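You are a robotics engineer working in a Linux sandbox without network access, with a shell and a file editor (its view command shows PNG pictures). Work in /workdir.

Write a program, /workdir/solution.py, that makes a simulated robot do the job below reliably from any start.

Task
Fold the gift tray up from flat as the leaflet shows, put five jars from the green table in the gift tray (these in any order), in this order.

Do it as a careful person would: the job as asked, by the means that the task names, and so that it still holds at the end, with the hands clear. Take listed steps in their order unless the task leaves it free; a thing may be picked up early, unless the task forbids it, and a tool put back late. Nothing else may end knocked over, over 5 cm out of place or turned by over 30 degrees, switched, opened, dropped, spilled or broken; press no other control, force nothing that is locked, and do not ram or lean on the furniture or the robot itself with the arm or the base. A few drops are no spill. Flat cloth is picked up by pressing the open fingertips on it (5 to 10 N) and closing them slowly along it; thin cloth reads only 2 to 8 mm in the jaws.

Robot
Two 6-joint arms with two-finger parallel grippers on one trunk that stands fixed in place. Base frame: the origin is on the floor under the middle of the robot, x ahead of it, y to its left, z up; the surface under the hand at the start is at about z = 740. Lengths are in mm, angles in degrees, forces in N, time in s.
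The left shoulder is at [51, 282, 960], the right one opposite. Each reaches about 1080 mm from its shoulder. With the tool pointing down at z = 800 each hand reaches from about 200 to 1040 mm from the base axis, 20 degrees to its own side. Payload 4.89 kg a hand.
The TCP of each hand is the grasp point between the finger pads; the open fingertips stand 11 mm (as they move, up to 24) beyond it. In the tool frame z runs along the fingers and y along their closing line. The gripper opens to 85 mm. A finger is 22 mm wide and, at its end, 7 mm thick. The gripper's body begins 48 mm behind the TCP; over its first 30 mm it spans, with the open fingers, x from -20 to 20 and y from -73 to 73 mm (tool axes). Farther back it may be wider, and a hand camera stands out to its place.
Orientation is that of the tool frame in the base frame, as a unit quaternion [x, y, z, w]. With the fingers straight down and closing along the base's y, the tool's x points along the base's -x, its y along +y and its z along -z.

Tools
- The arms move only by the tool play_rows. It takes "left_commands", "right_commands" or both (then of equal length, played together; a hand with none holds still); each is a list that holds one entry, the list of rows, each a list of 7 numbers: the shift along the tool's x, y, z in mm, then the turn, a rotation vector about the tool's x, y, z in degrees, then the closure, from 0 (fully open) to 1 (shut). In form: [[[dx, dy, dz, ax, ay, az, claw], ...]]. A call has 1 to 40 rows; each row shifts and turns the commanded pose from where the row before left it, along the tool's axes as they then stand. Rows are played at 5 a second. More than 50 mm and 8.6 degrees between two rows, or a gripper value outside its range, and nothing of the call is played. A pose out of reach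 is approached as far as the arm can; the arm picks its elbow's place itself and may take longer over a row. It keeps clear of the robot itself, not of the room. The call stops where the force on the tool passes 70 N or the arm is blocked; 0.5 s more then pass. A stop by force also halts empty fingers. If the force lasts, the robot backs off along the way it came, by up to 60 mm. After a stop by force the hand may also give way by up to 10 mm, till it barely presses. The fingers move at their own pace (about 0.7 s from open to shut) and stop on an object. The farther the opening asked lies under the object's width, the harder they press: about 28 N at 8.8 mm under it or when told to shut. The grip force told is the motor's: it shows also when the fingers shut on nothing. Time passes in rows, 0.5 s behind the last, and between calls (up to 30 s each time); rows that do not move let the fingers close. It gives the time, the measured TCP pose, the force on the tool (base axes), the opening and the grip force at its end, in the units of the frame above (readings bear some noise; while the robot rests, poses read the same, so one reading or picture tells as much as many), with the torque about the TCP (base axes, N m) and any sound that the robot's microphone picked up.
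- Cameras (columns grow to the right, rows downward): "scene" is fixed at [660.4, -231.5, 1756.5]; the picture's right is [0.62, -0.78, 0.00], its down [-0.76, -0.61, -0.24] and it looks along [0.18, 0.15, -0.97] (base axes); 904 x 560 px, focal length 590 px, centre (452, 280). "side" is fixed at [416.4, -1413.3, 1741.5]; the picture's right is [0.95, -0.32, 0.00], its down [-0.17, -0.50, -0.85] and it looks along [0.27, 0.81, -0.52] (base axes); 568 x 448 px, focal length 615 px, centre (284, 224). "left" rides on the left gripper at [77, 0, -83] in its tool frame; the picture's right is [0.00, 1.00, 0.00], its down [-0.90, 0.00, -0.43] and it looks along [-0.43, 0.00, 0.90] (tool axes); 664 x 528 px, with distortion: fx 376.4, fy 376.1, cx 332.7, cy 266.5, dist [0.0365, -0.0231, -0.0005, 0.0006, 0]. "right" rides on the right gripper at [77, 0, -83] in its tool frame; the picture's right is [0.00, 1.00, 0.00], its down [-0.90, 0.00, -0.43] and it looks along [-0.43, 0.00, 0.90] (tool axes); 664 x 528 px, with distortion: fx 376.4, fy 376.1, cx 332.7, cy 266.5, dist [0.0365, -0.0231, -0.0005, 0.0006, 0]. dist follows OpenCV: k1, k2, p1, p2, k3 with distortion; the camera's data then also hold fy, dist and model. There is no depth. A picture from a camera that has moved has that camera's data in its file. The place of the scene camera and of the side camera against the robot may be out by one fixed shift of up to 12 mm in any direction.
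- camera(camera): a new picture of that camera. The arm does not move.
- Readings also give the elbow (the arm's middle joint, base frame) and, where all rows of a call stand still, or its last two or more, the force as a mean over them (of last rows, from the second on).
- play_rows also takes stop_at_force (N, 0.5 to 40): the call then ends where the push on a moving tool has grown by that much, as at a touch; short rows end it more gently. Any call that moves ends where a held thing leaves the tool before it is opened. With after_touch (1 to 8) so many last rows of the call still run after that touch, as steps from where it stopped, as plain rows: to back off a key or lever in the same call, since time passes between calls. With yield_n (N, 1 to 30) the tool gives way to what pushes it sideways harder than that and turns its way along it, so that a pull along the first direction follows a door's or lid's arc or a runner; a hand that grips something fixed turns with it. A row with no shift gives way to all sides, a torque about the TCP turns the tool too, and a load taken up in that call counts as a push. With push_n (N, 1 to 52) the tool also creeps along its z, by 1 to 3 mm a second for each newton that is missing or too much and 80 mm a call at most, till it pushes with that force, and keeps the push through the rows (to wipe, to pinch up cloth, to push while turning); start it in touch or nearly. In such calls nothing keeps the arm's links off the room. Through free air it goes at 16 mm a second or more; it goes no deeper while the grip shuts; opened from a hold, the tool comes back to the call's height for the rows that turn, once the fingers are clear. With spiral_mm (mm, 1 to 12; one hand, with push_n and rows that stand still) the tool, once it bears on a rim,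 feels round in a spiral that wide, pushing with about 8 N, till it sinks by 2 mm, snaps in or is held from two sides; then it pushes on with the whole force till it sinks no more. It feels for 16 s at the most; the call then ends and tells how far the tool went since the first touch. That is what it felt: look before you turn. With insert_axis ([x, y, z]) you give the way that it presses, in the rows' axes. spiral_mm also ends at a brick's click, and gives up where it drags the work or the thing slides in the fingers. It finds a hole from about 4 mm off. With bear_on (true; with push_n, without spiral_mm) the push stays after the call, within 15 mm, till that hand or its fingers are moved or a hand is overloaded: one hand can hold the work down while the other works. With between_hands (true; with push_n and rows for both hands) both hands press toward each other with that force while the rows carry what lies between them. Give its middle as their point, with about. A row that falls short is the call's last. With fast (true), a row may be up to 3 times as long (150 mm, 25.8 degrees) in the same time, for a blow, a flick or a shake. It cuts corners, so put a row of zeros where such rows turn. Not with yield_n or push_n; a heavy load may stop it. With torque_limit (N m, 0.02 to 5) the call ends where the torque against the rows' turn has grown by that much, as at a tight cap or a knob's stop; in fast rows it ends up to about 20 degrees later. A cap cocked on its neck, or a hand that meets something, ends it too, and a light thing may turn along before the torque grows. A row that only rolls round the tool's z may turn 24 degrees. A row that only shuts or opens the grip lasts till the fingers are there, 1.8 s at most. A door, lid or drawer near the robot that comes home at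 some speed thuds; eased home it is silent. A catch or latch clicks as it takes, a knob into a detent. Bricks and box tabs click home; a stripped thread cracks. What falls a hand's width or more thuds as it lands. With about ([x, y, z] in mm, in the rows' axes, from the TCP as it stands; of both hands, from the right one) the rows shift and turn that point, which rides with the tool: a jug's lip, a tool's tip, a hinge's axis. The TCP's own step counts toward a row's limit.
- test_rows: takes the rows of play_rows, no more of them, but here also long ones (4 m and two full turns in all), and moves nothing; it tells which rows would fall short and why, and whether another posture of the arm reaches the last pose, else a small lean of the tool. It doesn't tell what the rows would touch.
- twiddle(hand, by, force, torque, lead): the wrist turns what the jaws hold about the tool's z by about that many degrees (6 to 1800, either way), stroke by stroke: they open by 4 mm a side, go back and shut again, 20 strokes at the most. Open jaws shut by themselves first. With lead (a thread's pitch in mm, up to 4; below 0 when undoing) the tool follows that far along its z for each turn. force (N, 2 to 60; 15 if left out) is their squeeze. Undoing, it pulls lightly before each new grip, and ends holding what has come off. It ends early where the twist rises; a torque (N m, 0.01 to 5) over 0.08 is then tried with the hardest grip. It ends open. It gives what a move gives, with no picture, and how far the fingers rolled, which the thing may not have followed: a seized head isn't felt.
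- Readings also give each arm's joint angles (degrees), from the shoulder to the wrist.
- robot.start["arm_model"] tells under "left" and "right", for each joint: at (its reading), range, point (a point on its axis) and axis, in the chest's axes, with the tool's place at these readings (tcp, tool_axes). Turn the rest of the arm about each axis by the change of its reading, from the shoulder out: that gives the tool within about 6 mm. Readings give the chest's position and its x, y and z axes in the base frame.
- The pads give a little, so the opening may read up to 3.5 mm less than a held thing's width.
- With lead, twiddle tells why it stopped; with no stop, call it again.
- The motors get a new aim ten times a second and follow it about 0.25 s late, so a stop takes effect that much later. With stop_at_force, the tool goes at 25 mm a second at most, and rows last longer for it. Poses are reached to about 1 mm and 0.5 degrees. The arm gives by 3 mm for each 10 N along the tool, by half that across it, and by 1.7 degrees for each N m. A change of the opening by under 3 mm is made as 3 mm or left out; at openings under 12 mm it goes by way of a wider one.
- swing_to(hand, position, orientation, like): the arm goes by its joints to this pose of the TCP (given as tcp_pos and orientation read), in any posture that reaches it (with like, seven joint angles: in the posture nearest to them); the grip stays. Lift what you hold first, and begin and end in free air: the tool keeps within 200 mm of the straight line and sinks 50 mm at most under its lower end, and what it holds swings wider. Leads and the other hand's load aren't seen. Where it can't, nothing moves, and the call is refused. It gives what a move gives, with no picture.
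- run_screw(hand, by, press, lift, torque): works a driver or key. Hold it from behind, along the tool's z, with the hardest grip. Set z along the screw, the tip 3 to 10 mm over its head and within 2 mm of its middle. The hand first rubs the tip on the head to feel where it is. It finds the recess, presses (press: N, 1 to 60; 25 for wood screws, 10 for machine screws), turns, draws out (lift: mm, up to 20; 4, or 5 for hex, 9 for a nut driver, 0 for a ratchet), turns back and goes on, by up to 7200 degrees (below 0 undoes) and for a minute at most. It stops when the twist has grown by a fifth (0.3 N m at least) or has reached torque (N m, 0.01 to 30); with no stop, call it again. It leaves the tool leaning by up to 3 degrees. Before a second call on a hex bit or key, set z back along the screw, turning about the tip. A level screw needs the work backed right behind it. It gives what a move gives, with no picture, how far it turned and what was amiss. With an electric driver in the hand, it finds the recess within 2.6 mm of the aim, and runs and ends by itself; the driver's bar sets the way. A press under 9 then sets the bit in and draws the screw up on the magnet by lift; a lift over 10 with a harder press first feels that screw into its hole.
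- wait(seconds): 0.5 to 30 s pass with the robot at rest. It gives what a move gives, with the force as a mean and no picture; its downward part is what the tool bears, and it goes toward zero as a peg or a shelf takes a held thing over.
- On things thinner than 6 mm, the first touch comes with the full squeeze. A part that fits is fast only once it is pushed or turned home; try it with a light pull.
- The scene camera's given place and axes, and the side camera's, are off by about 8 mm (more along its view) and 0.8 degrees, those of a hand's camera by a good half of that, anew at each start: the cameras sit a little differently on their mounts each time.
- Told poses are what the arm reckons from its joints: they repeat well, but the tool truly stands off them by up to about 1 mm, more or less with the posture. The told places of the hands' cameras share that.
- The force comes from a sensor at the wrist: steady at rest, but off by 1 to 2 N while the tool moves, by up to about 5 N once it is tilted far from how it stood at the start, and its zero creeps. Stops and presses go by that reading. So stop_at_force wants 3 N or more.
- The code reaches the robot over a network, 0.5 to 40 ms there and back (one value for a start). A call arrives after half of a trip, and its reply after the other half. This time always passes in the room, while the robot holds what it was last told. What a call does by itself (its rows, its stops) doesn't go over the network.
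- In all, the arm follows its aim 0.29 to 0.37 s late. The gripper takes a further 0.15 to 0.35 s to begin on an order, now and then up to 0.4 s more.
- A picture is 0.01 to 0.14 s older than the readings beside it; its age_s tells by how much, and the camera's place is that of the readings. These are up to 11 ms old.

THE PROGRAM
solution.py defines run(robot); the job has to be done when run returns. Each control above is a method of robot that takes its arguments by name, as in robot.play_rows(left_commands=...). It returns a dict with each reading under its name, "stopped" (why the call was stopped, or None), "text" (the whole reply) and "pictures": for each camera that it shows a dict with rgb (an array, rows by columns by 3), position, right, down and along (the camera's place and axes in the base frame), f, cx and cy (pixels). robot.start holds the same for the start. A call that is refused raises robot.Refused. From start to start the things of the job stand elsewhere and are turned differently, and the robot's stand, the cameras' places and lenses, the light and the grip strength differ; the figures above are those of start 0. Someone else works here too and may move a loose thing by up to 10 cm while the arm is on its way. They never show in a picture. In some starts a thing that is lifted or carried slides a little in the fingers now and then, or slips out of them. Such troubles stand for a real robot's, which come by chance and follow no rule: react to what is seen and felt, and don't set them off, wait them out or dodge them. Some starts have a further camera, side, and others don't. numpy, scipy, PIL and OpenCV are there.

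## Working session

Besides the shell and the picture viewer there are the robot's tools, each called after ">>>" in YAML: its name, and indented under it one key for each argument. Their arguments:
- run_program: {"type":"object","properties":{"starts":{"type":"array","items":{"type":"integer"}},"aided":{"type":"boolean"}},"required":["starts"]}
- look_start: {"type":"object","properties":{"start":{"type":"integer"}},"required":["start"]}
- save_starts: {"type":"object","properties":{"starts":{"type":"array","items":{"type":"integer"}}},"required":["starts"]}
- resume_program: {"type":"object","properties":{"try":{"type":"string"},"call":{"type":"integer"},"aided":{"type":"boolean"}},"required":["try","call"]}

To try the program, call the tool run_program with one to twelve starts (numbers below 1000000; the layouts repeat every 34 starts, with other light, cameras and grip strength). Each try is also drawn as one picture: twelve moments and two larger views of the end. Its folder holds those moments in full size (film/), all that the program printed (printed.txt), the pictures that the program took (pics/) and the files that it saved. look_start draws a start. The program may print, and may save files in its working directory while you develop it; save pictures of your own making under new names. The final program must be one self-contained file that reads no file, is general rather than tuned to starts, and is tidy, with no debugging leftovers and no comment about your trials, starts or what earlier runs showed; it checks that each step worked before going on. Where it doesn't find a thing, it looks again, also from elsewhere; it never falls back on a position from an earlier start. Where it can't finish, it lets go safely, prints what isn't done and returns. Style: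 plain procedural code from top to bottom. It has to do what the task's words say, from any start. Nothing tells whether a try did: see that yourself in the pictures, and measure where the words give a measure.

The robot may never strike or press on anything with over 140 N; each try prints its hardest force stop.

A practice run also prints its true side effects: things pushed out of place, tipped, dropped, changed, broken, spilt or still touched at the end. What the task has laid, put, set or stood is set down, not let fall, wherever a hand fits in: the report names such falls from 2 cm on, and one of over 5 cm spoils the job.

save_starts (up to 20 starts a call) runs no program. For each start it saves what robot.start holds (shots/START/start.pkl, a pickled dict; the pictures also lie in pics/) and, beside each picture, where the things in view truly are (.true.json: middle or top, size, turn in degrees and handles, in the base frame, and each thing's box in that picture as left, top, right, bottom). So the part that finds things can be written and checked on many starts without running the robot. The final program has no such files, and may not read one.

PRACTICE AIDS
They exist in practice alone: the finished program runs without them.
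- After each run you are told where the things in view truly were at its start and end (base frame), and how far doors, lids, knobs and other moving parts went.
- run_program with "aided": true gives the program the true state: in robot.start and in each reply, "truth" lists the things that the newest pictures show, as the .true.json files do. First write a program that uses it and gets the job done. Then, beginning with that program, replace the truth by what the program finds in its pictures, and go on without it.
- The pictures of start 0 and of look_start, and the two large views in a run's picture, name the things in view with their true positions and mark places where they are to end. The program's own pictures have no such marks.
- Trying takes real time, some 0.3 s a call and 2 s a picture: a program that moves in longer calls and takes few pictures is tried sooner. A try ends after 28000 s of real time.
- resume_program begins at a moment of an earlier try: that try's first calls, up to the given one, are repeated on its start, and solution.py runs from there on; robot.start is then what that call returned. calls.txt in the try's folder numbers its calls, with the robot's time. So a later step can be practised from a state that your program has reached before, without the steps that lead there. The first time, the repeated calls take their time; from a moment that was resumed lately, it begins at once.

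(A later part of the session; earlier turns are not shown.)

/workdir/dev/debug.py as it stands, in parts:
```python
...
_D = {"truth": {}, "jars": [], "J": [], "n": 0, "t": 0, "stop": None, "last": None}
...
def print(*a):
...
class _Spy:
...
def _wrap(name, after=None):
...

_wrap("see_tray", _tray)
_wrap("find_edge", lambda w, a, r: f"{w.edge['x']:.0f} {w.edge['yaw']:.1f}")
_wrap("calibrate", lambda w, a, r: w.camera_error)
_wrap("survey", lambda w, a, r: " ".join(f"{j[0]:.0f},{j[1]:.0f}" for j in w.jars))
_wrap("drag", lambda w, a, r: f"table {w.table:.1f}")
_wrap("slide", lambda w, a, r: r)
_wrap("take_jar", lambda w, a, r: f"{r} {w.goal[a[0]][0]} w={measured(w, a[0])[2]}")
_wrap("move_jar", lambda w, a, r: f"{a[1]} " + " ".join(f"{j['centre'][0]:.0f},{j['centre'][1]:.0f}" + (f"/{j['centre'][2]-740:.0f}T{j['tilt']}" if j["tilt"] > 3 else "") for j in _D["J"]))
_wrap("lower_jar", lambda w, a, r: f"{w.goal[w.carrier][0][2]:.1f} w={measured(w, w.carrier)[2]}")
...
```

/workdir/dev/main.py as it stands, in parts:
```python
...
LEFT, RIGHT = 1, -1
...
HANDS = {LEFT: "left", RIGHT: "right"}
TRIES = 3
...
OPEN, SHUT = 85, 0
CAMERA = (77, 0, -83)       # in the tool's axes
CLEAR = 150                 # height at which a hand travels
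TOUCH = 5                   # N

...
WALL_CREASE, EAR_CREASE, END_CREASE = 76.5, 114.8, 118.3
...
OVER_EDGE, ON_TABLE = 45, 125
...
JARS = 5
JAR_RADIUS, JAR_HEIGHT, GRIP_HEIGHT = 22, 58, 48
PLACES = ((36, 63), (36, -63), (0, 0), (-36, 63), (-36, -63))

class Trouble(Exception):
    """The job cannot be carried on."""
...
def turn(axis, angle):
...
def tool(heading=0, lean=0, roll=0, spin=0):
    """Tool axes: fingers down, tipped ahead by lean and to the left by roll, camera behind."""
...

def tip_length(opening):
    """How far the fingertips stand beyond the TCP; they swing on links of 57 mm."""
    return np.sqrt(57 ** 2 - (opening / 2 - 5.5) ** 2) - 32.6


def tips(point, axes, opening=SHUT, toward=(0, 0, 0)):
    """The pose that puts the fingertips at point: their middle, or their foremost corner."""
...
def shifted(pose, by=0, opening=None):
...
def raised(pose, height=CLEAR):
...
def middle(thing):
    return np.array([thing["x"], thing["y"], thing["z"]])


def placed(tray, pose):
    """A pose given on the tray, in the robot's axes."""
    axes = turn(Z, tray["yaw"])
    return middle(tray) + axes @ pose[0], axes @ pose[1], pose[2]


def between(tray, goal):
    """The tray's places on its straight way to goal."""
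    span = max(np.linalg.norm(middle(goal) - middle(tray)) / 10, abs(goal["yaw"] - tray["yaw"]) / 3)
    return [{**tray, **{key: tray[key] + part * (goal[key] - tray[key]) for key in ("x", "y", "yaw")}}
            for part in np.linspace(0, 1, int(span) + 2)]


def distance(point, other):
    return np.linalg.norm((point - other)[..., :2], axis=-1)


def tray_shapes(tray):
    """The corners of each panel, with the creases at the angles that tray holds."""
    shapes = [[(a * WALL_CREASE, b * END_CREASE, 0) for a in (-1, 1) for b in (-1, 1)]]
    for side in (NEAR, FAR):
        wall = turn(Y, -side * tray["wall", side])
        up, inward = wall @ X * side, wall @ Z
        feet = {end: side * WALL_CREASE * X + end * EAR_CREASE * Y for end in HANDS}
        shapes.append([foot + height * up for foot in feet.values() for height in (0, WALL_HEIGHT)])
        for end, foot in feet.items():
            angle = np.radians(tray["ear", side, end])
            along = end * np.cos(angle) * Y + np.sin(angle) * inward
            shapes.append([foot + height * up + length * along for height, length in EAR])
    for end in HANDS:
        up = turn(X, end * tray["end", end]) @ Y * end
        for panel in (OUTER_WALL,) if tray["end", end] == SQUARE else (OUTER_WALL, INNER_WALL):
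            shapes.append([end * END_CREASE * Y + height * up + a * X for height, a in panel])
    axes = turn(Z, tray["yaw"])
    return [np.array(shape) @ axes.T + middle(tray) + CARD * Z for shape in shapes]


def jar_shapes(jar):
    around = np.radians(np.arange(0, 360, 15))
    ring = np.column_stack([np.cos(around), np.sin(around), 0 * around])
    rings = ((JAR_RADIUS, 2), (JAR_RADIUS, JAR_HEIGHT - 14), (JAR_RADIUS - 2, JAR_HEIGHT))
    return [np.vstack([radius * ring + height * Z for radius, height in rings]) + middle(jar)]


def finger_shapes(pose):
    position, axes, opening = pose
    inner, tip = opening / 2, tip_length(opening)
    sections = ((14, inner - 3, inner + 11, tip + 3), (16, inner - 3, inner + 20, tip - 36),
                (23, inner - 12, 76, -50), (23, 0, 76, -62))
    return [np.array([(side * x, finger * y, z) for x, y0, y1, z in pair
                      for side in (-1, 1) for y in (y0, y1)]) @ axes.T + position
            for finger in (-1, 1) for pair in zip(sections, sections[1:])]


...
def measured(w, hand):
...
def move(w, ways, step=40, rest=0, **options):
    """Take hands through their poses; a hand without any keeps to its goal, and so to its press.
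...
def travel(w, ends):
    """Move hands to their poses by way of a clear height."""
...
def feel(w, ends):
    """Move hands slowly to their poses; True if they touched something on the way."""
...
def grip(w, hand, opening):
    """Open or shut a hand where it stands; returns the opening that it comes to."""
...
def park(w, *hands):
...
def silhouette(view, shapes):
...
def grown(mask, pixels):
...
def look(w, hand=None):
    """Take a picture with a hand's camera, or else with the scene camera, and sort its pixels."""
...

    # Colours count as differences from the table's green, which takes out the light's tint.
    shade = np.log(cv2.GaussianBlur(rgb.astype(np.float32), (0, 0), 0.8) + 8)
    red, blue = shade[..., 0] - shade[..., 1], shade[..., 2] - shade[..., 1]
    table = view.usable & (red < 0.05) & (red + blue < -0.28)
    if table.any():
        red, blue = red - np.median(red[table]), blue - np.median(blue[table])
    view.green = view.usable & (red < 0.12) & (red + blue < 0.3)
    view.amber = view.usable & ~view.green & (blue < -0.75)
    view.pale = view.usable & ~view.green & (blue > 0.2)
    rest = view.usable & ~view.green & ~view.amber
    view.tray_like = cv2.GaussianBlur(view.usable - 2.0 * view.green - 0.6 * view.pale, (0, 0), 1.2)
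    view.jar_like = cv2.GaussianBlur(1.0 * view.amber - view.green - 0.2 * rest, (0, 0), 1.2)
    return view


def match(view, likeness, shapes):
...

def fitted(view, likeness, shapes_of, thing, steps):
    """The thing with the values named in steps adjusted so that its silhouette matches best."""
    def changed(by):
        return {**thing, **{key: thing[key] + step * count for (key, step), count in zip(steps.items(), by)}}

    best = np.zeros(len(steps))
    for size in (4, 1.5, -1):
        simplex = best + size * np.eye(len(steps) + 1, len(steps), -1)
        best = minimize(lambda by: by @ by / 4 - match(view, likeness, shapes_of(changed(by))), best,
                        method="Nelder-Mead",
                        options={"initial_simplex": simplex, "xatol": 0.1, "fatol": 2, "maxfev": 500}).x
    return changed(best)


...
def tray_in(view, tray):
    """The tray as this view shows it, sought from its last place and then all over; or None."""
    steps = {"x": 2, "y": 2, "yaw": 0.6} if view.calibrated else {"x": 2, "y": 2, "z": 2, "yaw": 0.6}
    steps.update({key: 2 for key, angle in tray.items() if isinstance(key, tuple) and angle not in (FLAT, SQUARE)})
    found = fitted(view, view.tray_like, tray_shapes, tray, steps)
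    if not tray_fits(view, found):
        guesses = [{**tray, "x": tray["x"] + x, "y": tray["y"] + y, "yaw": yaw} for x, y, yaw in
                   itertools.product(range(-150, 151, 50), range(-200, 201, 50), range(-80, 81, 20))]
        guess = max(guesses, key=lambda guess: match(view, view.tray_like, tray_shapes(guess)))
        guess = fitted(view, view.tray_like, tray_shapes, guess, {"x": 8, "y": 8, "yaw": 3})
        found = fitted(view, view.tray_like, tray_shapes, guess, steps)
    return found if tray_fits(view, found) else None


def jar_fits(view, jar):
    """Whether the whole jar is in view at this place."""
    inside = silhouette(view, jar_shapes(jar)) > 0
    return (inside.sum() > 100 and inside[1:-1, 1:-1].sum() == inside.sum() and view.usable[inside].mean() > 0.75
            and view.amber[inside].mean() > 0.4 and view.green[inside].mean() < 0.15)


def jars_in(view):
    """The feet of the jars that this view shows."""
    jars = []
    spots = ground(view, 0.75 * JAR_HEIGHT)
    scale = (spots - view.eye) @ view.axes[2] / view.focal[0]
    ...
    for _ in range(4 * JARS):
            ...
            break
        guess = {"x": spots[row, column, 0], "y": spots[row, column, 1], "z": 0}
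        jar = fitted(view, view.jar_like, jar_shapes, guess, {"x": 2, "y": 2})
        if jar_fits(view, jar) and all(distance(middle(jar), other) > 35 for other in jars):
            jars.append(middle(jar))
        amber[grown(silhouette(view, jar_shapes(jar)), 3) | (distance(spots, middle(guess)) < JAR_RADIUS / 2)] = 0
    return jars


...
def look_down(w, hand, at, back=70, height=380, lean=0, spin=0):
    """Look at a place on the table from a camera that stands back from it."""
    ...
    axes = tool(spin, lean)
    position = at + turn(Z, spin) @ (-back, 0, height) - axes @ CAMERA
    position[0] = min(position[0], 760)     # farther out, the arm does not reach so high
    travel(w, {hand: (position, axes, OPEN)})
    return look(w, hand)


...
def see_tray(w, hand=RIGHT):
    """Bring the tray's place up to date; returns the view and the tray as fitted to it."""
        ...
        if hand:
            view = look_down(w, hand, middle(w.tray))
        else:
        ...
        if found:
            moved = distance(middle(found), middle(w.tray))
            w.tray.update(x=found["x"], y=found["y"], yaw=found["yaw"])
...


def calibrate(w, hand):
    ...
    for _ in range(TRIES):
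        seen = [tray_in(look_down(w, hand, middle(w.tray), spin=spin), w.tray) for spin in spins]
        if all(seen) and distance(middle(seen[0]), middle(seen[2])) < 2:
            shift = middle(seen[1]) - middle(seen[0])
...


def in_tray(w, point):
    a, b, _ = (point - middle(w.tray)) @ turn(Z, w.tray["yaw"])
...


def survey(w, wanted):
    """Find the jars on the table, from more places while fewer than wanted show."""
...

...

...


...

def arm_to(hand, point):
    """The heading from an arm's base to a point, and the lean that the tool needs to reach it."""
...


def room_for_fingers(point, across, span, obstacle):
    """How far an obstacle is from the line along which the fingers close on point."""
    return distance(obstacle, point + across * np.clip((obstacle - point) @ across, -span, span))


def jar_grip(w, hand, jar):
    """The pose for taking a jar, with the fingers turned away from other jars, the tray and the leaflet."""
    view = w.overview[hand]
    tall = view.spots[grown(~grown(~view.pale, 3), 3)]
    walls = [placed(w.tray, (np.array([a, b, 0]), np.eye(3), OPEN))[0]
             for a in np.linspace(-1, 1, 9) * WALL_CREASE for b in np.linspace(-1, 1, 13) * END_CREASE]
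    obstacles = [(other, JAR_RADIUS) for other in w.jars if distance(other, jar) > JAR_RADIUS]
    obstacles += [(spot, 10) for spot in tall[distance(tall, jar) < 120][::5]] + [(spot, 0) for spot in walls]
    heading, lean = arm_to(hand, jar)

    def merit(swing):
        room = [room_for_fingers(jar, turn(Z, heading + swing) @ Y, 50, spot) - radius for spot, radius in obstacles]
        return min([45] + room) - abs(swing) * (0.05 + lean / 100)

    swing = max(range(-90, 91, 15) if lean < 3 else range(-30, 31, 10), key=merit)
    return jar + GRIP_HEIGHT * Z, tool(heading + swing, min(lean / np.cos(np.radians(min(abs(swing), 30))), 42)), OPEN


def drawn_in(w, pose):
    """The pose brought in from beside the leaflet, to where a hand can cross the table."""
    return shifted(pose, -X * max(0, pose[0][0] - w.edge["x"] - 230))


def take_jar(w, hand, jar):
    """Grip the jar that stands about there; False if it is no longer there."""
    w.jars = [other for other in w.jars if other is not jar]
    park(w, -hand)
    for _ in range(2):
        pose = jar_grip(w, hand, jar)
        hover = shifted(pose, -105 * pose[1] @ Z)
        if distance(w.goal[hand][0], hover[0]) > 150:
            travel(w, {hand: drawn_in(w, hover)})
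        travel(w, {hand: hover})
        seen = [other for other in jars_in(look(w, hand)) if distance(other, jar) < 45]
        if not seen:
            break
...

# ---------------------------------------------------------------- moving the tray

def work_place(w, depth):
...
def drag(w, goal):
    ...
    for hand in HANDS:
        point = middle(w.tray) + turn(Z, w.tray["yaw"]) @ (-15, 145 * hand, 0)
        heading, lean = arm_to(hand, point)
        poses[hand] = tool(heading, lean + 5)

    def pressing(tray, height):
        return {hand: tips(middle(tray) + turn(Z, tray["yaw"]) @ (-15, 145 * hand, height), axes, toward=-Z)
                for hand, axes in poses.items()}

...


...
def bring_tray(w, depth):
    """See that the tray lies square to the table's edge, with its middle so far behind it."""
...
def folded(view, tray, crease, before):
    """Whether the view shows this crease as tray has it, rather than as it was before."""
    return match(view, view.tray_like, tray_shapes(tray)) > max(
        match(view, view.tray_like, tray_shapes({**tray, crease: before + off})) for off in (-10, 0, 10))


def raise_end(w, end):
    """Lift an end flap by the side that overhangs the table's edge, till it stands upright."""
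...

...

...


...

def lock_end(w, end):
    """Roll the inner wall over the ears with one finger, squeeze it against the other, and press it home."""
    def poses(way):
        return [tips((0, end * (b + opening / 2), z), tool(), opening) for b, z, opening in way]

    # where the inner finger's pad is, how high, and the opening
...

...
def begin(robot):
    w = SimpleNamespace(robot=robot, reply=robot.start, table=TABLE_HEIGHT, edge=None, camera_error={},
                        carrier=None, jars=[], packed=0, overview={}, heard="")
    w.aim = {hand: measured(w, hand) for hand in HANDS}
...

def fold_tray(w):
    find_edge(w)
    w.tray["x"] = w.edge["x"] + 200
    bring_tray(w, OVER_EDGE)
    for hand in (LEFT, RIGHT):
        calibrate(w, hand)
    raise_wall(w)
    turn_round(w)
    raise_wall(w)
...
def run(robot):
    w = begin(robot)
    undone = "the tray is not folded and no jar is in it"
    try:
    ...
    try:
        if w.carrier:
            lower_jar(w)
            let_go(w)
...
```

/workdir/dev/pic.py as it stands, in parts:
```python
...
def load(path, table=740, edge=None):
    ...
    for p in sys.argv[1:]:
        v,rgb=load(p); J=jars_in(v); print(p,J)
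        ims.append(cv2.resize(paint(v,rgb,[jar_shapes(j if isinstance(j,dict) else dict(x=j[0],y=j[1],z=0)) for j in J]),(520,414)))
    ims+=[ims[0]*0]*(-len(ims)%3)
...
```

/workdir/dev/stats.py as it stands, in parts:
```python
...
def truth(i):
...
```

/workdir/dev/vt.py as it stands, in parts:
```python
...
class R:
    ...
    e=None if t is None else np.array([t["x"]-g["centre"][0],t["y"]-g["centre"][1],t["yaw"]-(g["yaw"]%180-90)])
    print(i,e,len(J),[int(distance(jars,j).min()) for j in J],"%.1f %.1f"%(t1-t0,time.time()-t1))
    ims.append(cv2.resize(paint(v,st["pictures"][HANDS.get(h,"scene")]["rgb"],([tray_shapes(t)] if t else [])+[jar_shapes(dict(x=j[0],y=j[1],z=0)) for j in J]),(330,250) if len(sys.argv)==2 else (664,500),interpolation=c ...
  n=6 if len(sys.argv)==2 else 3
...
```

View /workdir/v/a.png

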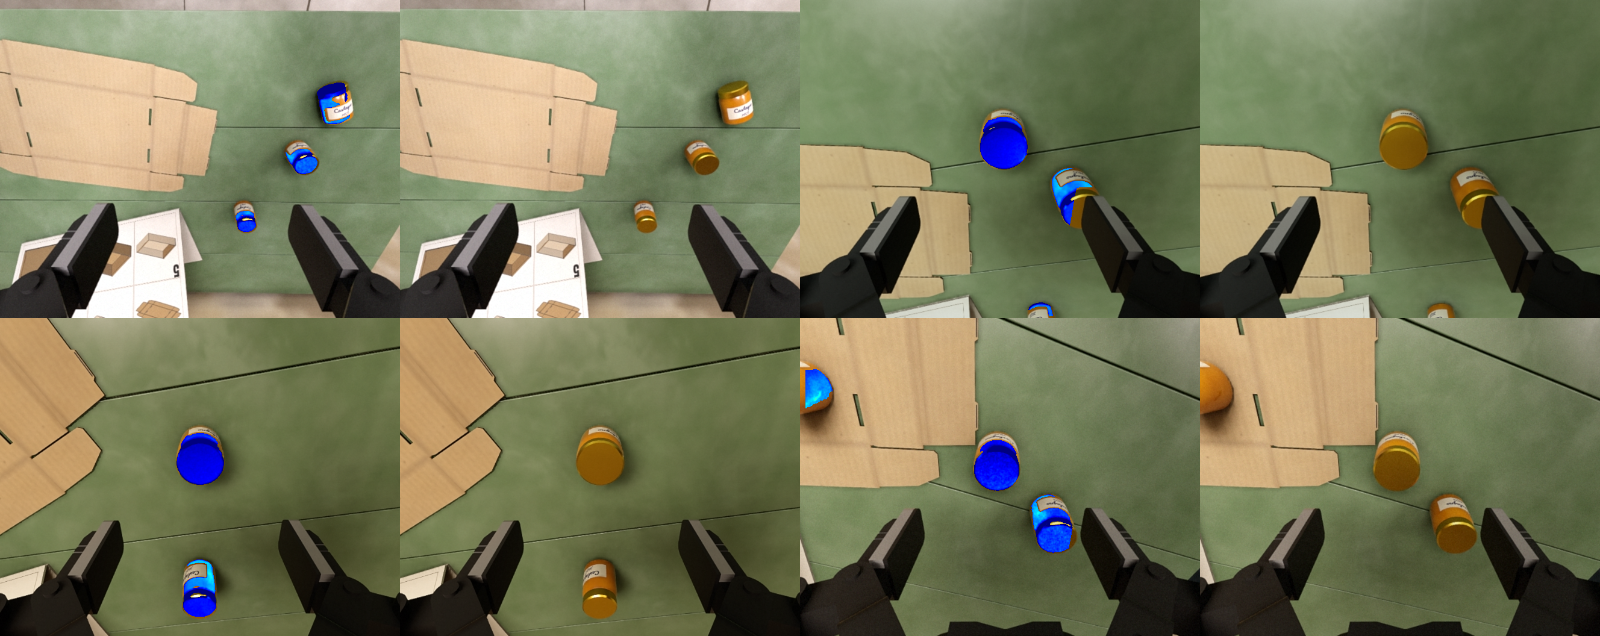

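```bash
cd /workdir && cat > dev/col.py <<'EOF'
import sys,glob; sys.path.insert(0,'dev')
from pic import *
for i in range(0,34,3):
    st=pickle.load(open(f"shots/{i}/start.pkl","rb")); g,jars=truth(i)
    w=SimpleNamespace(robot=R(st),reply=st,table=740,edge=None,camera_error={})
    v=look(w,1); rgb=st["pictures"]["left"]["rgb"]
    shade=np.log(cv2.GaussianBlur(rgb.astype(np.float32),(0,0),0.8)+8); red,blue=shade[...,0]-shade[...,1],shade[...,2]-shade[...,1]
    red=red-np.median(red[v.green]); blue=blue-np.median(blue[v.green])
    for j in jars_in(v)[:1]:
        S=jar_shapes(dict(zip("xyz",j)))[0]; top=silhouette(v,[S[48:]])>0; band=(silhouette(v,[S[24:]])>0)&~grown(top,1); body=(silhouette(v,[S])>0)&~grown(top|band,2)
        f=lambda m: "%.2f %.2f"%(np.median(red[m]),np.median(blue[m])) if m.any() else "-"
        print(i,"top",f(top),"band",f(band),"jam",f(body&(red>0.42)),"label",f(body&(red<0.42)&~v.green),"card",f(v.usable&~v.green&~v.amber&~v.pale))
EOF
python3 dev/col.py
```

```text
0 top 0.52 -1.55 band 0.41 -1.17 jam 0.56 -0.93 label 0.20 0.16 card 0.21 0.18
3 top 0.44 -1.51 band 0.37 -1.18 jam 0.49 -0.76 label 0.20 0.06 card 0.23 0.08
6 top 0.56 -1.48 band 0.43 -1.29 jam 0.49 -0.66 label 0.21 0.12 card 0.29 0.05
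9 top 0.53 -1.51 band 0.51 -1.30 jam 0.56 -0.80 label 0.20 0.16 card 0.27 0.07
12 top 0.48 -1.64 band 0.39 -1.40 jam 0.51 -0.75 label 0.20 0.12 card 0.28 0.05
15 top 0.55 -1.52 band 0.45 -1.23 jam 0.55 -0.52 label 0.22 0.16 card 0.31 0.04
18 top 0.50 -1.69 band 0.33 -1.23 jam 0.49 -0.97 label 0.18 0.13 card 0.20 0.16
21 top 0.51 -1.55 band 0.47 -1.40 jam 0.53 -0.87 label 0.22 0.10 card 0.23 0.16
24 top 0.50 -1.63 band 0.42 -1.21 jam 0.52 -0.61 label 0.23 0.09 card 0.21 0.17
30 top 0.47 -1.47 band 0.47 -1.28 jam 0.53 -0.58 label 0.21 0.14 card 0.21 0.18
33 top 0.53 -1.49 band 0.49 -1.37 jam 0.53 -0.68 label 0.21 0.13 card 0.22 0.17
```

```bash
cd /workdir && cat > dev/col.py <<'EOF'
import sys,glob; sys.path.insert(0,'dev')
from pic import *
offs=[]
for i in range(34):
    st=pickle.load(open(f"shots/{i}/start.pkl","rb"))
    for n in ("left","right"):
        p=st["pictures"][n]; A=Rotation.from_quat(st[n+"_orientation"]).as_matrix()
        offs.append([*(A.T@(np.array(p["position"])-st[n+"_tcp_pos"])),np.degrees(np.arcsin((A.T@p["along"])[0])),p["f"],*p["rgb"].shape[:2],*st["chest position"]])
offs=np.array(offs); print(offs.min(0),offs.max(0))
m=st["arm_model"]["right"]; print([ (j["range"]) for j in (m["joints"] if "joints" in m else m.values()) if isinstance(j,dict) and "range" in j] or m)
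around=np.radians(np.arange(0,360,15)); ring=np.column_stack([np.cos(around),np.sin(around),0*around])
for p in ["runs/021_start8/pics/028_left.png","runs/021_start6/pics/042_left.png","runs/021_start2/pics/063_left.png","runs/018_start0/pics/028_left.png"]:
    v,rgb=load(p)
    shade=np.log(cv2.GaussianBlur(rgb.astype(np.float32),(0,0),0.8)+8); red,blue=shade[...,0]-shade[...,1],shade[...,2]-shade[...,1]
    red=red-np.median(red[v.green]); blue=blue-np.median(blue[v.green])
    gold=v.amber&(blue+2*red<-0.15); like=cv2.GaussianBlur(2.0*gold-v.usable,(0,0),1.2)
    for j in jars_in(v):
        f=fitted(v,like,lambda t:[np.vstack([t["r"]*ring+h*Z for h in (t["h"],58)])+middle(t)],dict(x=j[0],y=j[1],z=0,r=20,h=47),dict(x=1,y=1,r=.5,h=1))
        print(j,{k:round(x,1) for k,x in f.items()})
EOF
python3 dev/col.py
```

```text
[ 75.9  -1.3 -84.4 -25.6 376.4 528.  664.   -0.2  -0.2 959.8] [ 77.2   1.5 -83.5 -25.4 376.4 528.  664.    0.2   0.1 960.3]
{'at': [13.8, 5.14, 0.0, 96.15, 101.27, 89.95, 13.79], 'range': [[-170.0, 170.0], [-95.0, 112.0], [0.0, 0.0], [2.0, 164.0], [-66.0, 273.0], [-170.0, 170.0], [-175.0, 175.0]], 'point': [[60.0, -420.0, 0.0], [27.1, -286.0, 0.0], [27.1, -286.0, 0.0], [95.3, -404.1, 423.3], [468.6, -312.4, 346.5], [438.3, -189.1, 346.5], [535.4, -165.2, 246.5]], 'axis': [[0.0, 0.0, 1.0], [-0.2385, 0.9711, 0.0], [0.0, 0.0, 0.0], [-0.2385, 0.9711, 0.0], [0.2385, -0.9711, 0.0], [-0.9711, -0.2385, 0.0004], [-0.0006, 0.0007, -1.0]], 'slides': [False, False, False, False, False, False, False], 'tcp': [535.3, -165.1, 104.5], 'tool_axes': [[-1.0, -0.0001, 0.0006], [-0.0001, 1.0, 0.0007], [-0.0006, 0.0007, -1.0]]}
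[709.1 307.7   0. ] {'x': np.float64(707.0), 'y': np.float64(307.9), 'z': 0, 'r': np.float64(20.0), 'h': np.float64(46.1)}
[810.1 305.8   0. ] {'x': np.float64(808.5), 'y': np.float64(305.7), 'z': 0, 'r': np.float64(19.7), 'h': np.float64(43.3)}
[990.5 277.4   0. ] {'x': np.float64(988.6), 'y': np.float64(277.4), 'z': 0, 'r': np.float64(19.5), 'h': np.float64(49.1)}
[856.5 261.5   0. ] {'x': np.float64(855.0), 'y': np.float64(261.1), 'z': 0, 'r': np.float64(19.4), 'h': np.float64(40.0)}
[907.5 343.8   0. ] {'x': np.float64(905.7), 'y': np.float64(341.9), 'z': 0, 'r': np.float64(18.7), 'h': np.float64(33.7)}
[903.2 213.7   0. ] {'x': np.float64(901.4), 'y': np.float64(213.9), 'z': 0, 'r': np.float64(20.2), 'h': np.float64(38.8)}
[994.1 225.9   0. ] {'x': np.float64(992.7), 'y': np.float64(226.0), 'z': 0, 'r': np.float64(19.9), 'h': np.float64(33.2)}
```

```bash
cd /workdir && python3 - <<'EOF'
s = open('dev/main.py').read()
def swap(start, end, new):
    global s
    i = s.index(start); j = s.index(end, i)
    s = s[:i] + new + s[j:]
def rep(a, b):
    global s
    assert a in s, a
    s = s.replace(a, b)

rep('''CAMERA = (77, 0, -83)       # in the tool's axes
''', '''CAMERA = (77, 0, -83)       # in the tool's axes
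SHOULDERS = {hand: np.array([60, 420 * hand, 220]) for hand in HANDS}
''')
rep('''JAR_RADIUS, JAR_HEIGHT, GRIP_HEIGHT = 22, 58, 48''', '''JAR_RADIUS, JAR_HEIGHT = 22, 58''')
rep('''    return np.array([thing["x"], thing["y"], thing["z"]])
''', '''    return np.array([thing["x"], thing["y"], thing["z"]]) if isinstance(thing, dict) else thing


def distance(thing, other):
    return np.linalg.norm((middle(thing) - middle(other))[..., :2], axis=-1)


def on_tray(tray, a, b, z=0):
    return middle(tray) + turn(Z, tray["yaw"]) @ (a, b, z)
''')
swap('''def distance(point, other):''', 'def tray_shapes', '')
rep('''    axes = turn(Z, tray["yaw"])
    return middle(tray) + axes @ pose[0], axes @ pose[1], pose[2]
''', '''    return on_tray(tray, *pose[0]), turn(Z, tray["yaw"]) @ pose[1], pose[2]


def in_reach(hand, pose):
    """The pose, drawn toward the shoulder by as much as it lies out of the arm's reach."""
    x, y, z = pose[0] - 242 * pose[1] @ Z - SHOULDERS[hand]
    reach = np.sqrt(805 ** 2 - z ** 2) + 100
    return shifted(pose, np.array([x, y, 0]) * min(reach / np.hypot(x, y) - 1, 0))


def arm_to(hand, thing):
    """The heading from a shoulder to a thing on the table, and the lean that the tool needs to reach it."""
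    x, y, _ = middle(thing) - SHOULDERS[hand]
    return np.degrees(np.arctan2(y, x)), np.clip((np.hypot(x, y) - 860) / 5, 0, 42)
''')
swap('def arm_to(hand, point):', 'def room_for_fingers', '')
rep("np.linalg.norm(middle(goal) - middle(tray)) / 10", "distance(goal, tray) / 10")
swap('def jar_shapes(jar):', 'def finger_shapes', '''def lying(jar):
    """Only a jar on its side has a yaw: the way that its lid points."""
    return "yaw" in jar


def jar_shapes(jar):
    """The outlines of a jar's lid and of the whole jar."""
    around = np.radians(np.arange(0, 360, 15))
    ring = np.column_stack([np.cos(around), np.sin(around), 0 * around])
    points = np.vstack([radius * ring + height * Z for radius, height in JAR_PROFILE])
    if lying(jar):
        points = (points - JAR_HEIGHT / 2 * Z) @ (turn(Z, jar["yaw"]) @ turn(Y, 90)).T + JAR_RADIUS * Z
    return points[-2 * len(ring):] + middle(jar), points + middle(jar)


''')
rep('''PLACES = (''', '''JAR_PROFILE = ((22, 2), (22, 42), (20, 46), (20, 58))
PLACES = (''')

rep('''    view.amber = view.usable & ~view.green & (blue < -0.75)
''', '''    view.amber = view.usable & ~view.green & (blue < -0.7)
''')
rep('''    rest = view.usable & ~view.green & ~view.amber
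''', '''    gold = view.amber & (blue + 2 * red < -0.25)
''')
rep('''    view.jar_like = cv2.GaussianBlur(1.0 * view.amber - view.green - 0.2 * rest, (0, 0), 1.2)
''', '''    view.jar_like = cv2.GaussianBlur(1.0 * view.amber - view.green, (0, 0), 1.2)
    view.lid_like = cv2.GaussianBlur(1.5 * gold - 0.5 * view.usable, (0, 0), 1.2)
''')
swap('def fitted(', '    def changed(by):', '''def tray_match(view, tray):
    return match(view, view.tray_like, tray_shapes(tray))


def jar_match(view, jar):
    lid, whole = jar_shapes(jar)
    return match(view, view.lid_like, [lid]) + match(view, view.jar_like, [whole])


def fitted(view, score, thing, steps):
    """The thing with the values named in steps adjusted so that its silhouette matches best."""
''')
rep('''        best = minimize(lambda by: by @ by / 4 - match(view, likeness, shapes_of(changed(by))), best,
                        method="Nelder-Mead",
''', '''        best = minimize(lambda by: by @ by / 4 - score(view, changed(by)), best, method="Nelder-Mead",
''')
s = s.replace("fitted(view, view.tray_like, tray_shapes,", "fitted(view, tray_match,")
rep("match(view, view.tray_like, tray_shapes(guess))", "tray_match(view, guess)")
swap('    return match(view, view.tray_like, tray_shapes(tray)) > max(', 'def raise_end', '''    return all(tray_match(view, tray) > tray_match(view, {**tray, crease: before + off}) for off in (-10, 0, 10))


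''')
rep('''    """The feet of the jars that this view shows."""''', '''    """The jars that this view shows, standing or lying."""''')
swap('        jar = fitted(view, view.jar_like, jar_shapes, guess', '        amber[grown(', '''        fits = [fitted(view, jar_match, guess, {"x": 2, "y": 2})]
        fits += [fitted(view, jar_match, {**guess, "yaw": yaw}, {"x": 2, "y": 2, "yaw": 6}) for yaw in (0, 120, 240)]
        jar = max(fits, key=lambda jar: jar_match(view, jar) * (0.9 if lying(jar) else 1))
        if jar_fits(view, jar) and all(distance(jar, other) > 35 for other in jars):
            jars.append(jar)
''')
rep("distance(spots, middle(guess))", "distance(spots, guess)")
rep("view.amber[inside].mean() > 0.4", "view.amber[inside].mean() > 0.3")

swap('    position = at + turn(Z, spin)', '    return look(w, hand)\n', '''    position = middle(at) + turn(Z, spin) @ (-back, 0, height) - axes @ CAMERA
    travel(w, {hand: in_reach(hand, (position, axes, OPEN))})
''')
rep("look_down(w, hand, middle(w.tray))", "look_down(w, hand, w.tray)")
rep("look_down(w, hand, middle(w.tray), spin=spin)", "look_down(w, hand, w.tray, spin=spin)")
rep("distance(middle(found), middle(w.tray))", "distance(found, w.tray)")
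rep("distance(middle(seen[0]), middle(seen[2]))", "distance(seen[0], seen[2])")
swap('def in_tray(w, point):', 'def survey', '''def in_tray(w, jar):
    a, b, _ = (middle(jar) - middle(w.tray)) @ turn(Z, w.tray["yaw"])
    return w.folded and abs(a) < WALL_CREASE and abs(b) < END_CREASE


''')

swap('def room_for_fingers', '# ---------------------------------------------------------------- moving the tray', '''def room_for_fingers(point, across, span, obstacle):
    """How far an obstacle is from the line along which the fingers close on point."""
    return distance(obstacle, point + across * np.clip((middle(obstacle) - point) @ across, -span, span))


def jar_grip(w, hand, jar):
    """The pose for taking a jar, with the fingers turned away from other jars, the tray and the leaflet."""
    heading, lean = arm_to(hand, jar)
    opening = 60 if in_tray(w, jar) else 70
    if lying(jar):
        axes = tool(heading, max(lean - 8, 0), spin=(jar["yaw"] - heading + 90) % 180 - 90)
        return middle(jar) + turn(Z, jar["yaw"]) @ (8, 0, 28), axes, opening
    view = w.overview[hand]
    tall = view.spots[grown(~grown(~view.pale, 3), 3)]
    obstacles = [(other, JAR_RADIUS) for other in w.jars + [on_tray(w.tray, *place) for place in w.packed]]
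    obstacles += [(spot, 10) for spot in tall[distance(tall, jar) < 120][::5]]
    obstacles += [(on_tray(w.tray, a * WALL_CREASE, b * END_CREASE), 8) for part in np.linspace(-1, 1, 17)
                  for side in (-1, 1) for a, b in ((part, side), (side, part))]

    def merit(swing):
        across = turn(Z, heading + swing) @ Y
        room = [room_for_fingers(middle(jar), across, 45, spot) - radius for spot, radius in obstacles]
        return min([45] + room) - abs(swing) * (0.05 + lean / 100)

    swing = max(range(-90, 91, 15) if lean < 3 else range(-30, 31, 10), key=merit)
    axes = tool(heading + swing, min(lean / np.cos(np.radians(min(abs(swing), 30))), 42))
    return middle(jar) + 48 * Z, axes, opening


def drawn_in(w, pose):
    """The pose brought in from beside the leaflet, to where a hand can cross the table."""
    return shifted(pose, -X * max(0, pose[0][0] - w.edge["x"] - 230))


def draw_back(w, hand):
    move(w, {hand: [shifted(w.goal[hand], -75 * w.goal[hand][1] @ Z)]}, step=20)
    travel(w, {hand: in_reach(hand, drawn_in(w, raised(w.goal[hand])))})


def take_jar(w, hand, jar):
    """Grip the jar that is about there; returns it as seen from close by, or None if that failed."""
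    w.jars = [other for other in w.jars if other is not jar]
    park(w, -hand)
    for _ in range(TRIES):
        position, axes, _ = jar_grip(w, hand, jar)
        hover = position - 105 * axes @ Z, axes, OPEN
        if distance(w.goal[hand][0], hover[0]) > 150:
            travel(w, {hand: drawn_in(w, hover)})
        travel(w, {hand: hover})
        seen = min(jars_in(look(w, hand)), key=lambda other: distance(other, jar), default=None)
        if not seen or distance(seen, jar) > 45:
            break
        jar, pose = seen, jar_grip(w, hand, seen)
        if distance(pose[0], position) < 15 and (axes @ X) @ (pose[1] @ X) > 0.9:
            move(w, {hand: [shifted(pose, (pose[0][2] - 100) * pose[1] @ Z)]}, step=20, rest=1)
            if not feel(w, {hand: pose}) and 35 < grip(w, hand, SHUT) < 48:
                w.carrier, w.level = hand, pose[0][2]
                return jar
            grip(w, hand, pose[2])
            break
    draw_back(w, hand)
    w.missed.append(jar)
    return None


def lower_jar(w):
    """Lower the held jar till it touches; True if it is then down on the table or on the tray's floor."""
    hand = w.carrier
    feel(w, {hand: shifted(w.goal[hand], Z * (w.level - 12 - w.goal[hand][0][2]))})
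    return w.goal[hand][0][2] < w.level + 25 and measured(w, hand)[2] > 30


def let_go(w):
    hand, w.carrier = w.carrier, None
    grip(w, hand, 2 * JAR_RADIUS + 10)
    draw_back(w, hand)


def carry_jar(w, place, heading=None):
    """Set the held jar down at place; False if it slipped out, or the place was taken and it was put back."""
    hand = w.carrier
    start = shifted(w.goal[hand], (JAR_HEIGHT + 18) * Z)
    swing = 0 if heading is None else heading - heading_of(start[1])
    above = np.array([*place[:2], start[0][2]]), turn(Z, swing) @ start[1], SHUT
    for up, there in ((start, above), (above, start)):
        if not (move(w, {hand: [up]}, step=15) and move(w, {hand: [drawn_in(w, start), there]}, step=25, rest=2)):
            return False
        if lower_jar(w):
            return there is above
        if measured(w, hand)[2] < 30:
            return False
    raise Trouble("a jar could not be set down")


def stand_up(w, jar):
    """Lay the held jar crosswise, grip it anew aslant from its lid's side, and turn it upright."""
    hand, heading = w.carrier, heading_of(w.goal[w.carrier][1])
    spin = np.copysign(90, heading)
    lid_side = np.sign(np.sin(np.radians(jar["yaw"] + spin - heading)))
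    if not carry_jar(w, free_spot(w, jar, [w.tray], span=120), spin):
        return
    # the lean is less where it brings the camera near the table
    position = w.goal[hand][0]
    aslant, upright = (tool(roll=roll * lid_side - 7 * np.sign(spin), spin=spin) for roll in (-45, 45))
    w.carrier = None
    grip(w, hand, 58)
    move(w, {hand: [(position, aslant, 58)]}, rest=2)
    if 35 < grip(w, hand, SHUT) < 48:
        w.level = JAR_HEIGHT / 2 + 8
        w.carrier = hand
        if move(w, {hand: [(position + 25 * Z, aslant, SHUT), (position + 30 * Z, upright, SHUT)]}, step=10, rest=2):
            lower_jar(w)
    w.carrier = hand


def move_jar(w, jar, place, into_tray=False):
    """Bring a jar to place; True if it was set down there.  One that lies is only stood up for the tray."""
    w.hand = LEFT if jar["y"] > 0 else RIGHT
    jar = take_jar(w, w.hand, jar)
    if not jar:
        return False
    if into_tray and lying(jar):
        done = stand_up(w, jar)
    else:
        done = carry_jar(w, place, w.tray["yaw"] if into_tray else None)
    let_go(w)
    return bool(done)


def room_around(thing, trays):
    """How far a thing is from the unfolded blank, and the hands at its ends, in any of these places."""
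    outline = np.array([(a * side, b * end) for a, b in ((130, 115), (112, 187), (71, 232))
                        for side in (-1, 1) for end in (-1, 1)], np.float32)
    return min(-cv2.pointPolygonTest(cv2.convexHull(outline),
                                     ((middle(thing) - middle(tray)) @ turn(Z, tray["yaw"]))[:2].tolist(), True)
               for tray in trays)


def free_spot(w, jar, trays, span=0):
    """The nearest bare spot for a jar on its own side of the table, with so much room to its left and right."""
    side = LEFT if jar["y"] > 0 else RIGHT
    view = w.overview[side]
    spots = [{"x": w.edge["x"] + x, "y": side * y, "z": 0} for x in range(90, 231, 20) for y in range(200, 541, 20)]
    for spot in sorted(spots, key=lambda spot: distance(spot, jar)):
        if (room_around(spot, trays) > JAR_RADIUS + 40 + span / 2
                and all(room_for_fingers(middle(spot), Y, span, other) > 95 for other in w.jars if other is not jar)
                and (view.green | view.amber)[silhouette(view, jar_shapes(spot)) > 0].mean() > 0.7):
            return middle(spot)
    raise Trouble("there is no room to set a jar aside")


def next_jar(w, jars):
    """The nearest jar, so that those that need a leaning hand go into the near row; awkward ones come last."""
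    return min(jars, key=lambda jar: (sum(distance(jar, other) < 30 for other in w.missed), lying(jar), jar["x"]))


def clear_way(w, trays):
    """Set aside the jars that the tray would meet in these places or on its work place; tells if any did."""
    work = work_place(w, OVER_EDGE)
    trays = trays + [work_place(w, ON_TABLE)] + [{**work, "yaw": yaw} for yaw in range(0, 180, 10)]
    trays += [{**work, "y": y} for y in (-70, 70)]
    for moved in range(JARS + TRIES):
        survey(w, JARS - len(w.packed))
        in_way = [jar for jar in w.jars if room_around(jar, trays) < JAR_RADIUS + 12]
        if not in_way:
            return moved > 0
        jar = next_jar(w, in_way)
        move_jar(w, jar, free_spot(w, jar, trays))
    raise Trouble("a jar stands in the blank's way")


def load_jars(w):
    for _ in range(JARS + 4 * TRIES):
        view, _ = see_tray(w, w.hand)
        if distance(w.tray, work_place(w, ON_TABLE)) > 40:
            bring_tray(w, ON_TABLE)
            continue
        inside = [jar for jar in jars_in(view) if in_tray(w, jar)]
        w.packed = [place for place in w.packed
                    if any(distance(jar, on_tray(w.tray, *place)) < 20 and not lying(jar) for jar in inside)]
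        fallen = [jar for jar in inside
                  if lying(jar) or all(distance(jar, on_tray(w.tray, *place)) >= 20 for place in w.packed)]
        if len(w.packed) == JARS:
            return
        if len(w.jars) != JARS - len(inside):
            survey(w, JARS - len(inside))
        if fallen:
            jar = next_jar(w, fallen)
            move_jar(w, jar, free_spot(w, jar, [w.tray]))
        elif w.jars:
            place = next(place for place in PLACES if place not in w.packed)
            if move_jar(w, next_jar(w, w.jars), on_tray(w.tray, *place), into_tray=True):
                w.packed.append(place)
        else:
            raise Trouble("no further jar was found")
    raise Trouble("the jars could not all be put in")


''')
rep('''def tip_length(opening):''', '''def heading_of(axes):
    """The heading of a tool that points about down, by its closing line."""
    return np.degrees(np.arctan2(-axes[0, 1], axes[1, 1]))


def tip_length(opening):''')
rep('''        point = middle(w.tray) + turn(Z, w.tray["yaw"]) @ (-15, 145 * hand, 0)
        heading, lean = arm_to(hand, point)
''', '''        heading, lean = arm_to(hand, on_tray(w.tray, -15, 145 * hand))
''')
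rep('''        return {hand: tips(middle(tray) + turn(Z, tray["yaw"]) @ (-15, 145 * hand, height), axes, toward=-Z)
                for hand, axes in poses.items()}''', '''        return {hand: tips(on_tray(tray, -15, 145 * hand, height), axes, toward=-Z) for hand, axes in poses.items()}''')
rep('''carrier=None, jars=[], packed=0, overview={}, heard="")''', '''overview={}, heard="", folded=False,
                        hand=RIGHT, carrier=None, level=0, jars=[], missed=[], packed=[])''')
rep('''                        overview={}''', '''                        overview={}''')
rep('''        lock_end(w, end)


def run''', '''        lock_end(w, end)
    w.folded = True


def run''')
swap('    undone = "the tray', '    try:\n        if w.carrier', '''    try:
        fold_tray(w)
        load_jars(w)
        print("Done: the tray is folded and holds the five jars.")
    except (Trouble, robot.Refused) as trouble:
        state = "is folded" if w.folded else "is not fully folded"
        print(f"Not done: the tray {state} and holds {len(w.packed)} of the {JARS} jars ({trouble}).")
''')
open('dev/main.py', 'w').write(s)

d = open('dev/debug.py').read()
d = d.replace('''" ".join(f"{j[0]:.0f},{j[1]:.0f}" for j in w.jars))''', '''" ".join(_j(j) for j in w.jars))''')
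d = d.replace('''f"{r} {w.goal[a[0]][0]} w=''', '''f"{r and _j(r)} w=''').replace('''f"{a[1]} " + ''', '''f"{r} {a[1]} " + ''')
d = d.replace('''_wrap("see_tray"''', '''def _j(j): return f"{j['x']:.0f},{j['y']:.0f}" + (f"L{j['yaw']:.0f}" if "yaw" in j else "")


_wrap("stand_up")
_wrap("see_tray"''')
open('dev/debug.py', 'w').write(d)
for f in ("dev/pic.py", "dev/vt.py"):
    t = open(f).read()
    t = t.replace("[jar_shapes(j if isinstance(j,dict) else dict(x=j[0],y=j[1],z=0)) for j in J]", "[[s] for j in J for s in jar_shapes(j)]").replace("[jar_shapes(dict(x=j[0],y=j[1],z=0)) for j in J]", "[jar_shapes(j) for j in J]")
    t = t.replace("print(p,J)", "print(p[5:],[tuple(round(float(x)) for k,x in j.items() if k!='z') for j in J],'%.1fs'%(time.time()-t0))").replace("v,rgb=load(p); J", "v,rgb=load(p); t0=time.time(); J")
    t = t.replace("[int(distance(jars,j).min()) for j in J]", "[str(int(distance(jars,j).min()))+'L'*lying(j) for j in J]")
    open(f, "w").write(t)
EOF
./mk && P=runs/018_start0/pics; python3 dev/pic.py $P/041_left.png $P/045_left.png $P/048_left.png $P/028_left.png $P/043_scene.png $P/442_left.png $P/414_right.png $P/365_left.png $P/367_left.png
```

```text
018_start0/pics/041_left.png [(988, 226), (839, 313), (741, 350, 205)] 0.9s
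018_start0/pics/045_left.png [(842, 315), (994, 227), (743, 353, 206)] 1.1s
018_start0/pics/048_left.png [(838, 312), (741, 349, 205)] 0.7s
018_start0/pics/028_left.png [(902, 214), (993, 226)] 1.2s
018_start0/pics/043_scene.png [(839, 322), (922, -336), (804, -372), (986, 233), (742, 359, 205)] 2.0s
018_start0/pics/442_left.png [(777, 69), (700, 68), (776, -63), (739, 3)] 1.4s
018_start0/pics/414_right.png [(777, -68), (777, 68), (739, -1)] 1.0s
018_start0/pics/365_left.png [(842, 315), (774, 66), (993, 227), (743, 352, 206)] 1.3s
018_start0/pics/367_left.png [(839, 312), (741, 349, 206)] 0.7s
```

View /workdir/v/a.png

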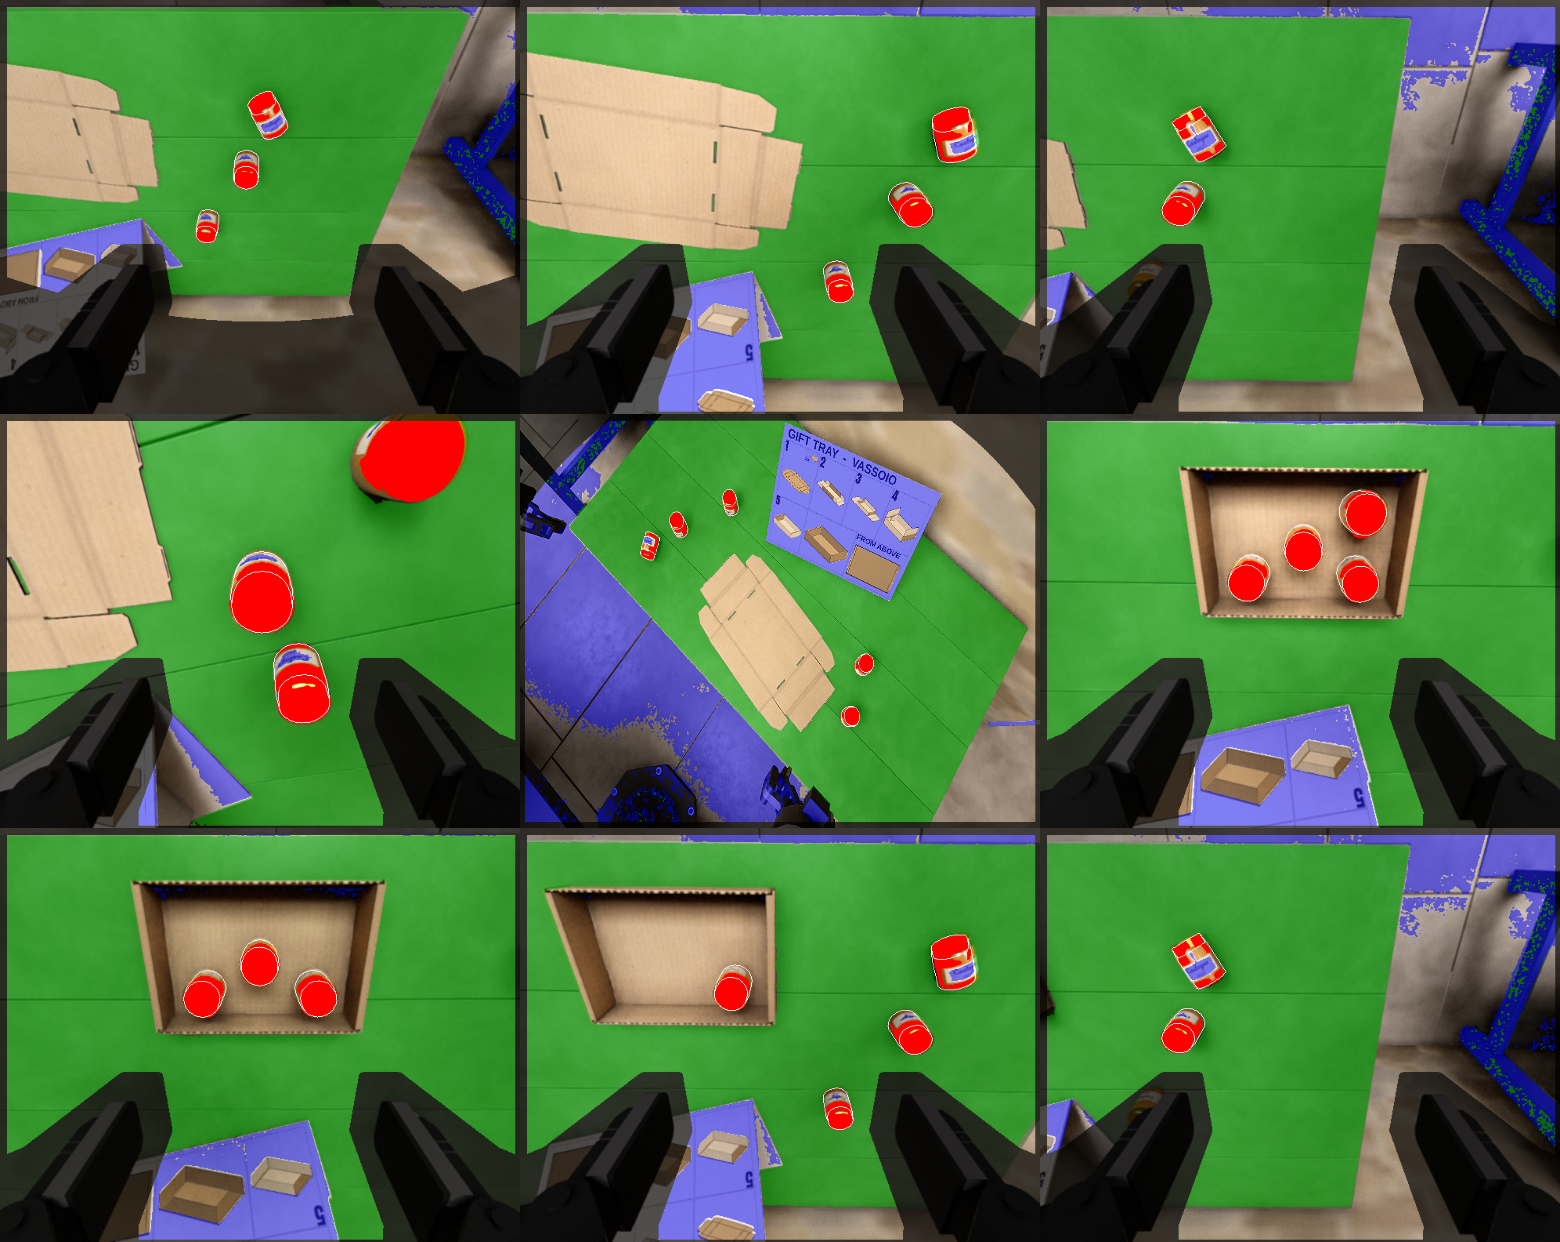

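```bash
cd /workdir && tail -3 runs/021_start8/calls.txt && cat > dev/e9.py <<'EOF'


def run(robot):
    global ON_TABLE
    w = begin(_Spy(robot))
    w.table = 741
    w.edge = {"x": 562, "y": 0, "z": 0, "yaw": 0}
    ON_TABLE = 245
    w.tray.update(x=806, y=17, yaw=-11)
    w.folded = True
    load_jars(w)
    park(w, LEFT, RIGHT)
    print("truth", [tuple(j["centre"]) + (j["tilt"],) for j in _D["J"]])
EOF
./mk e9
```

```text
54 104.7 s play_rows
55 106.9 s play_rows
56 107.0 s camera
```

>>> resume_program:
  try: "021_start8"
  call: 55
  aided: true

```text
start 8: the program ran to its end; ended at 401 s after 135 calls; force stops 0; side effects: none; picture: runs/022_start8/film.png
truly, at the start (base frame, mm): gift tray middle [807.0, 14.0, 741.0], turned 78.0 degrees; jar middle [790.0, 375.0, 769.0], turned -111.0 degrees; gift tray inside top [803.0, 15.0, 743.0], turned 78.0 degrees; jar middle [710.0, 309.0, 769.0], turned -133.0 degrees; jar middle [930.0, -342.0, 769.0], turned -37.0 degrees; jar middle [1030.0, 318.0, 769.0], turned -53.0 degrees; jar middle [924.0, -222.0, 769.0], turned -93.0 degrees; gift tray left back ear middle [677.0, -112.0, 741.0], turned to 0.0 degrees (shut 90.0, open 0.0); gift tray left inner wall middle [766.0, -186.0, 741.0], turned to 0.0 degrees (shut 90.0, open 0.0); gift tray left wall top middle [772.0, -157.0, 741.0], turned to 0.0 degrees (shut 90.0, open 0.0); gift tray left outer wall middle [778.0, -128.0, 741.0], turned to 0.0 degrees (shut 90.0, open 0.0); gift tray right back ear middle [737.0, 181.0, 741.0], turned to 0.0 degrees (shut 90.0, open 0.0); gift tray back wall middle [706.0, 35.0, 741.0], turned to 0.0 degrees (shut 90.0, open 0.0); gift tray left front ear middle [877.0, -153.0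, 741.0], turned to 0.0 degrees (shut 90.0, open 0.0)
truly, at the end (base frame, mm): gift tray middle [808.0, 13.0, 741.0], turned 78.0 degrees; jar middle [831.0, -59.0, 772.0], turned -136.0 degrees; gift tray inside top [804.0, 14.0, 743.0], turned 78.0 degrees; jar middle [762.0, -45.0, 772.0], turned 177.0 degrees; jar middle [856.0, 64.0, 772.0], turned -138.0 degrees; jar middle [810.0, 8.0, 772.0], turned -55.0 degrees; jar middle [786.0, 85.0, 772.0], turned -58.0 degrees; gift tray right back ear middle [738.0, 180.0, 742.0], turned to 0.0 degrees (shut 90.0, open 0.0); gift tray left inner wall middle [767.0, -187.0, 742.0], turned to -0.0 degrees (shut 90.0, open 0.0)
truly, parts that move: gift tray left back ear turns from 90 (shut) to 0 (open) degrees: 0 at the start, 0 to 0 on the way, 0 at the end; gift tray left inner wall turns from 90 (shut) to 0 (open) degrees: 0 at the start, 0 to 0 on the way, -0 at the end; gift tray left wall top turns from 90 (shut) to 0 (open) degrees: 0 at the start, 0 to 0 on the way, 0 at the end; gift tray left outer wall turns from 90 (shut) to 0 (open) degrees: 0 at the start, 0 to 0 on the way, 0 at the end; gift tray right back ear turns from 90 (shut) to 0 (open) degrees: 0 at the start, 0 to 0 on the way, 0 at the end; gift tray back wall turns from 90 (shut) to 0 (open) degrees: 0 at the start, 0 to 0 on the way, 0 at the end; gift tray left front ear turns from 90 (shut) to 0 (open) degrees: 0 at the start, 0 to 0 on the way, 0 at the end; gift tray right outer wall turns from 90 (shut) to 0 (open) degrees: 0 at the start, 0 to 0 on the way, 0 at the end
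```

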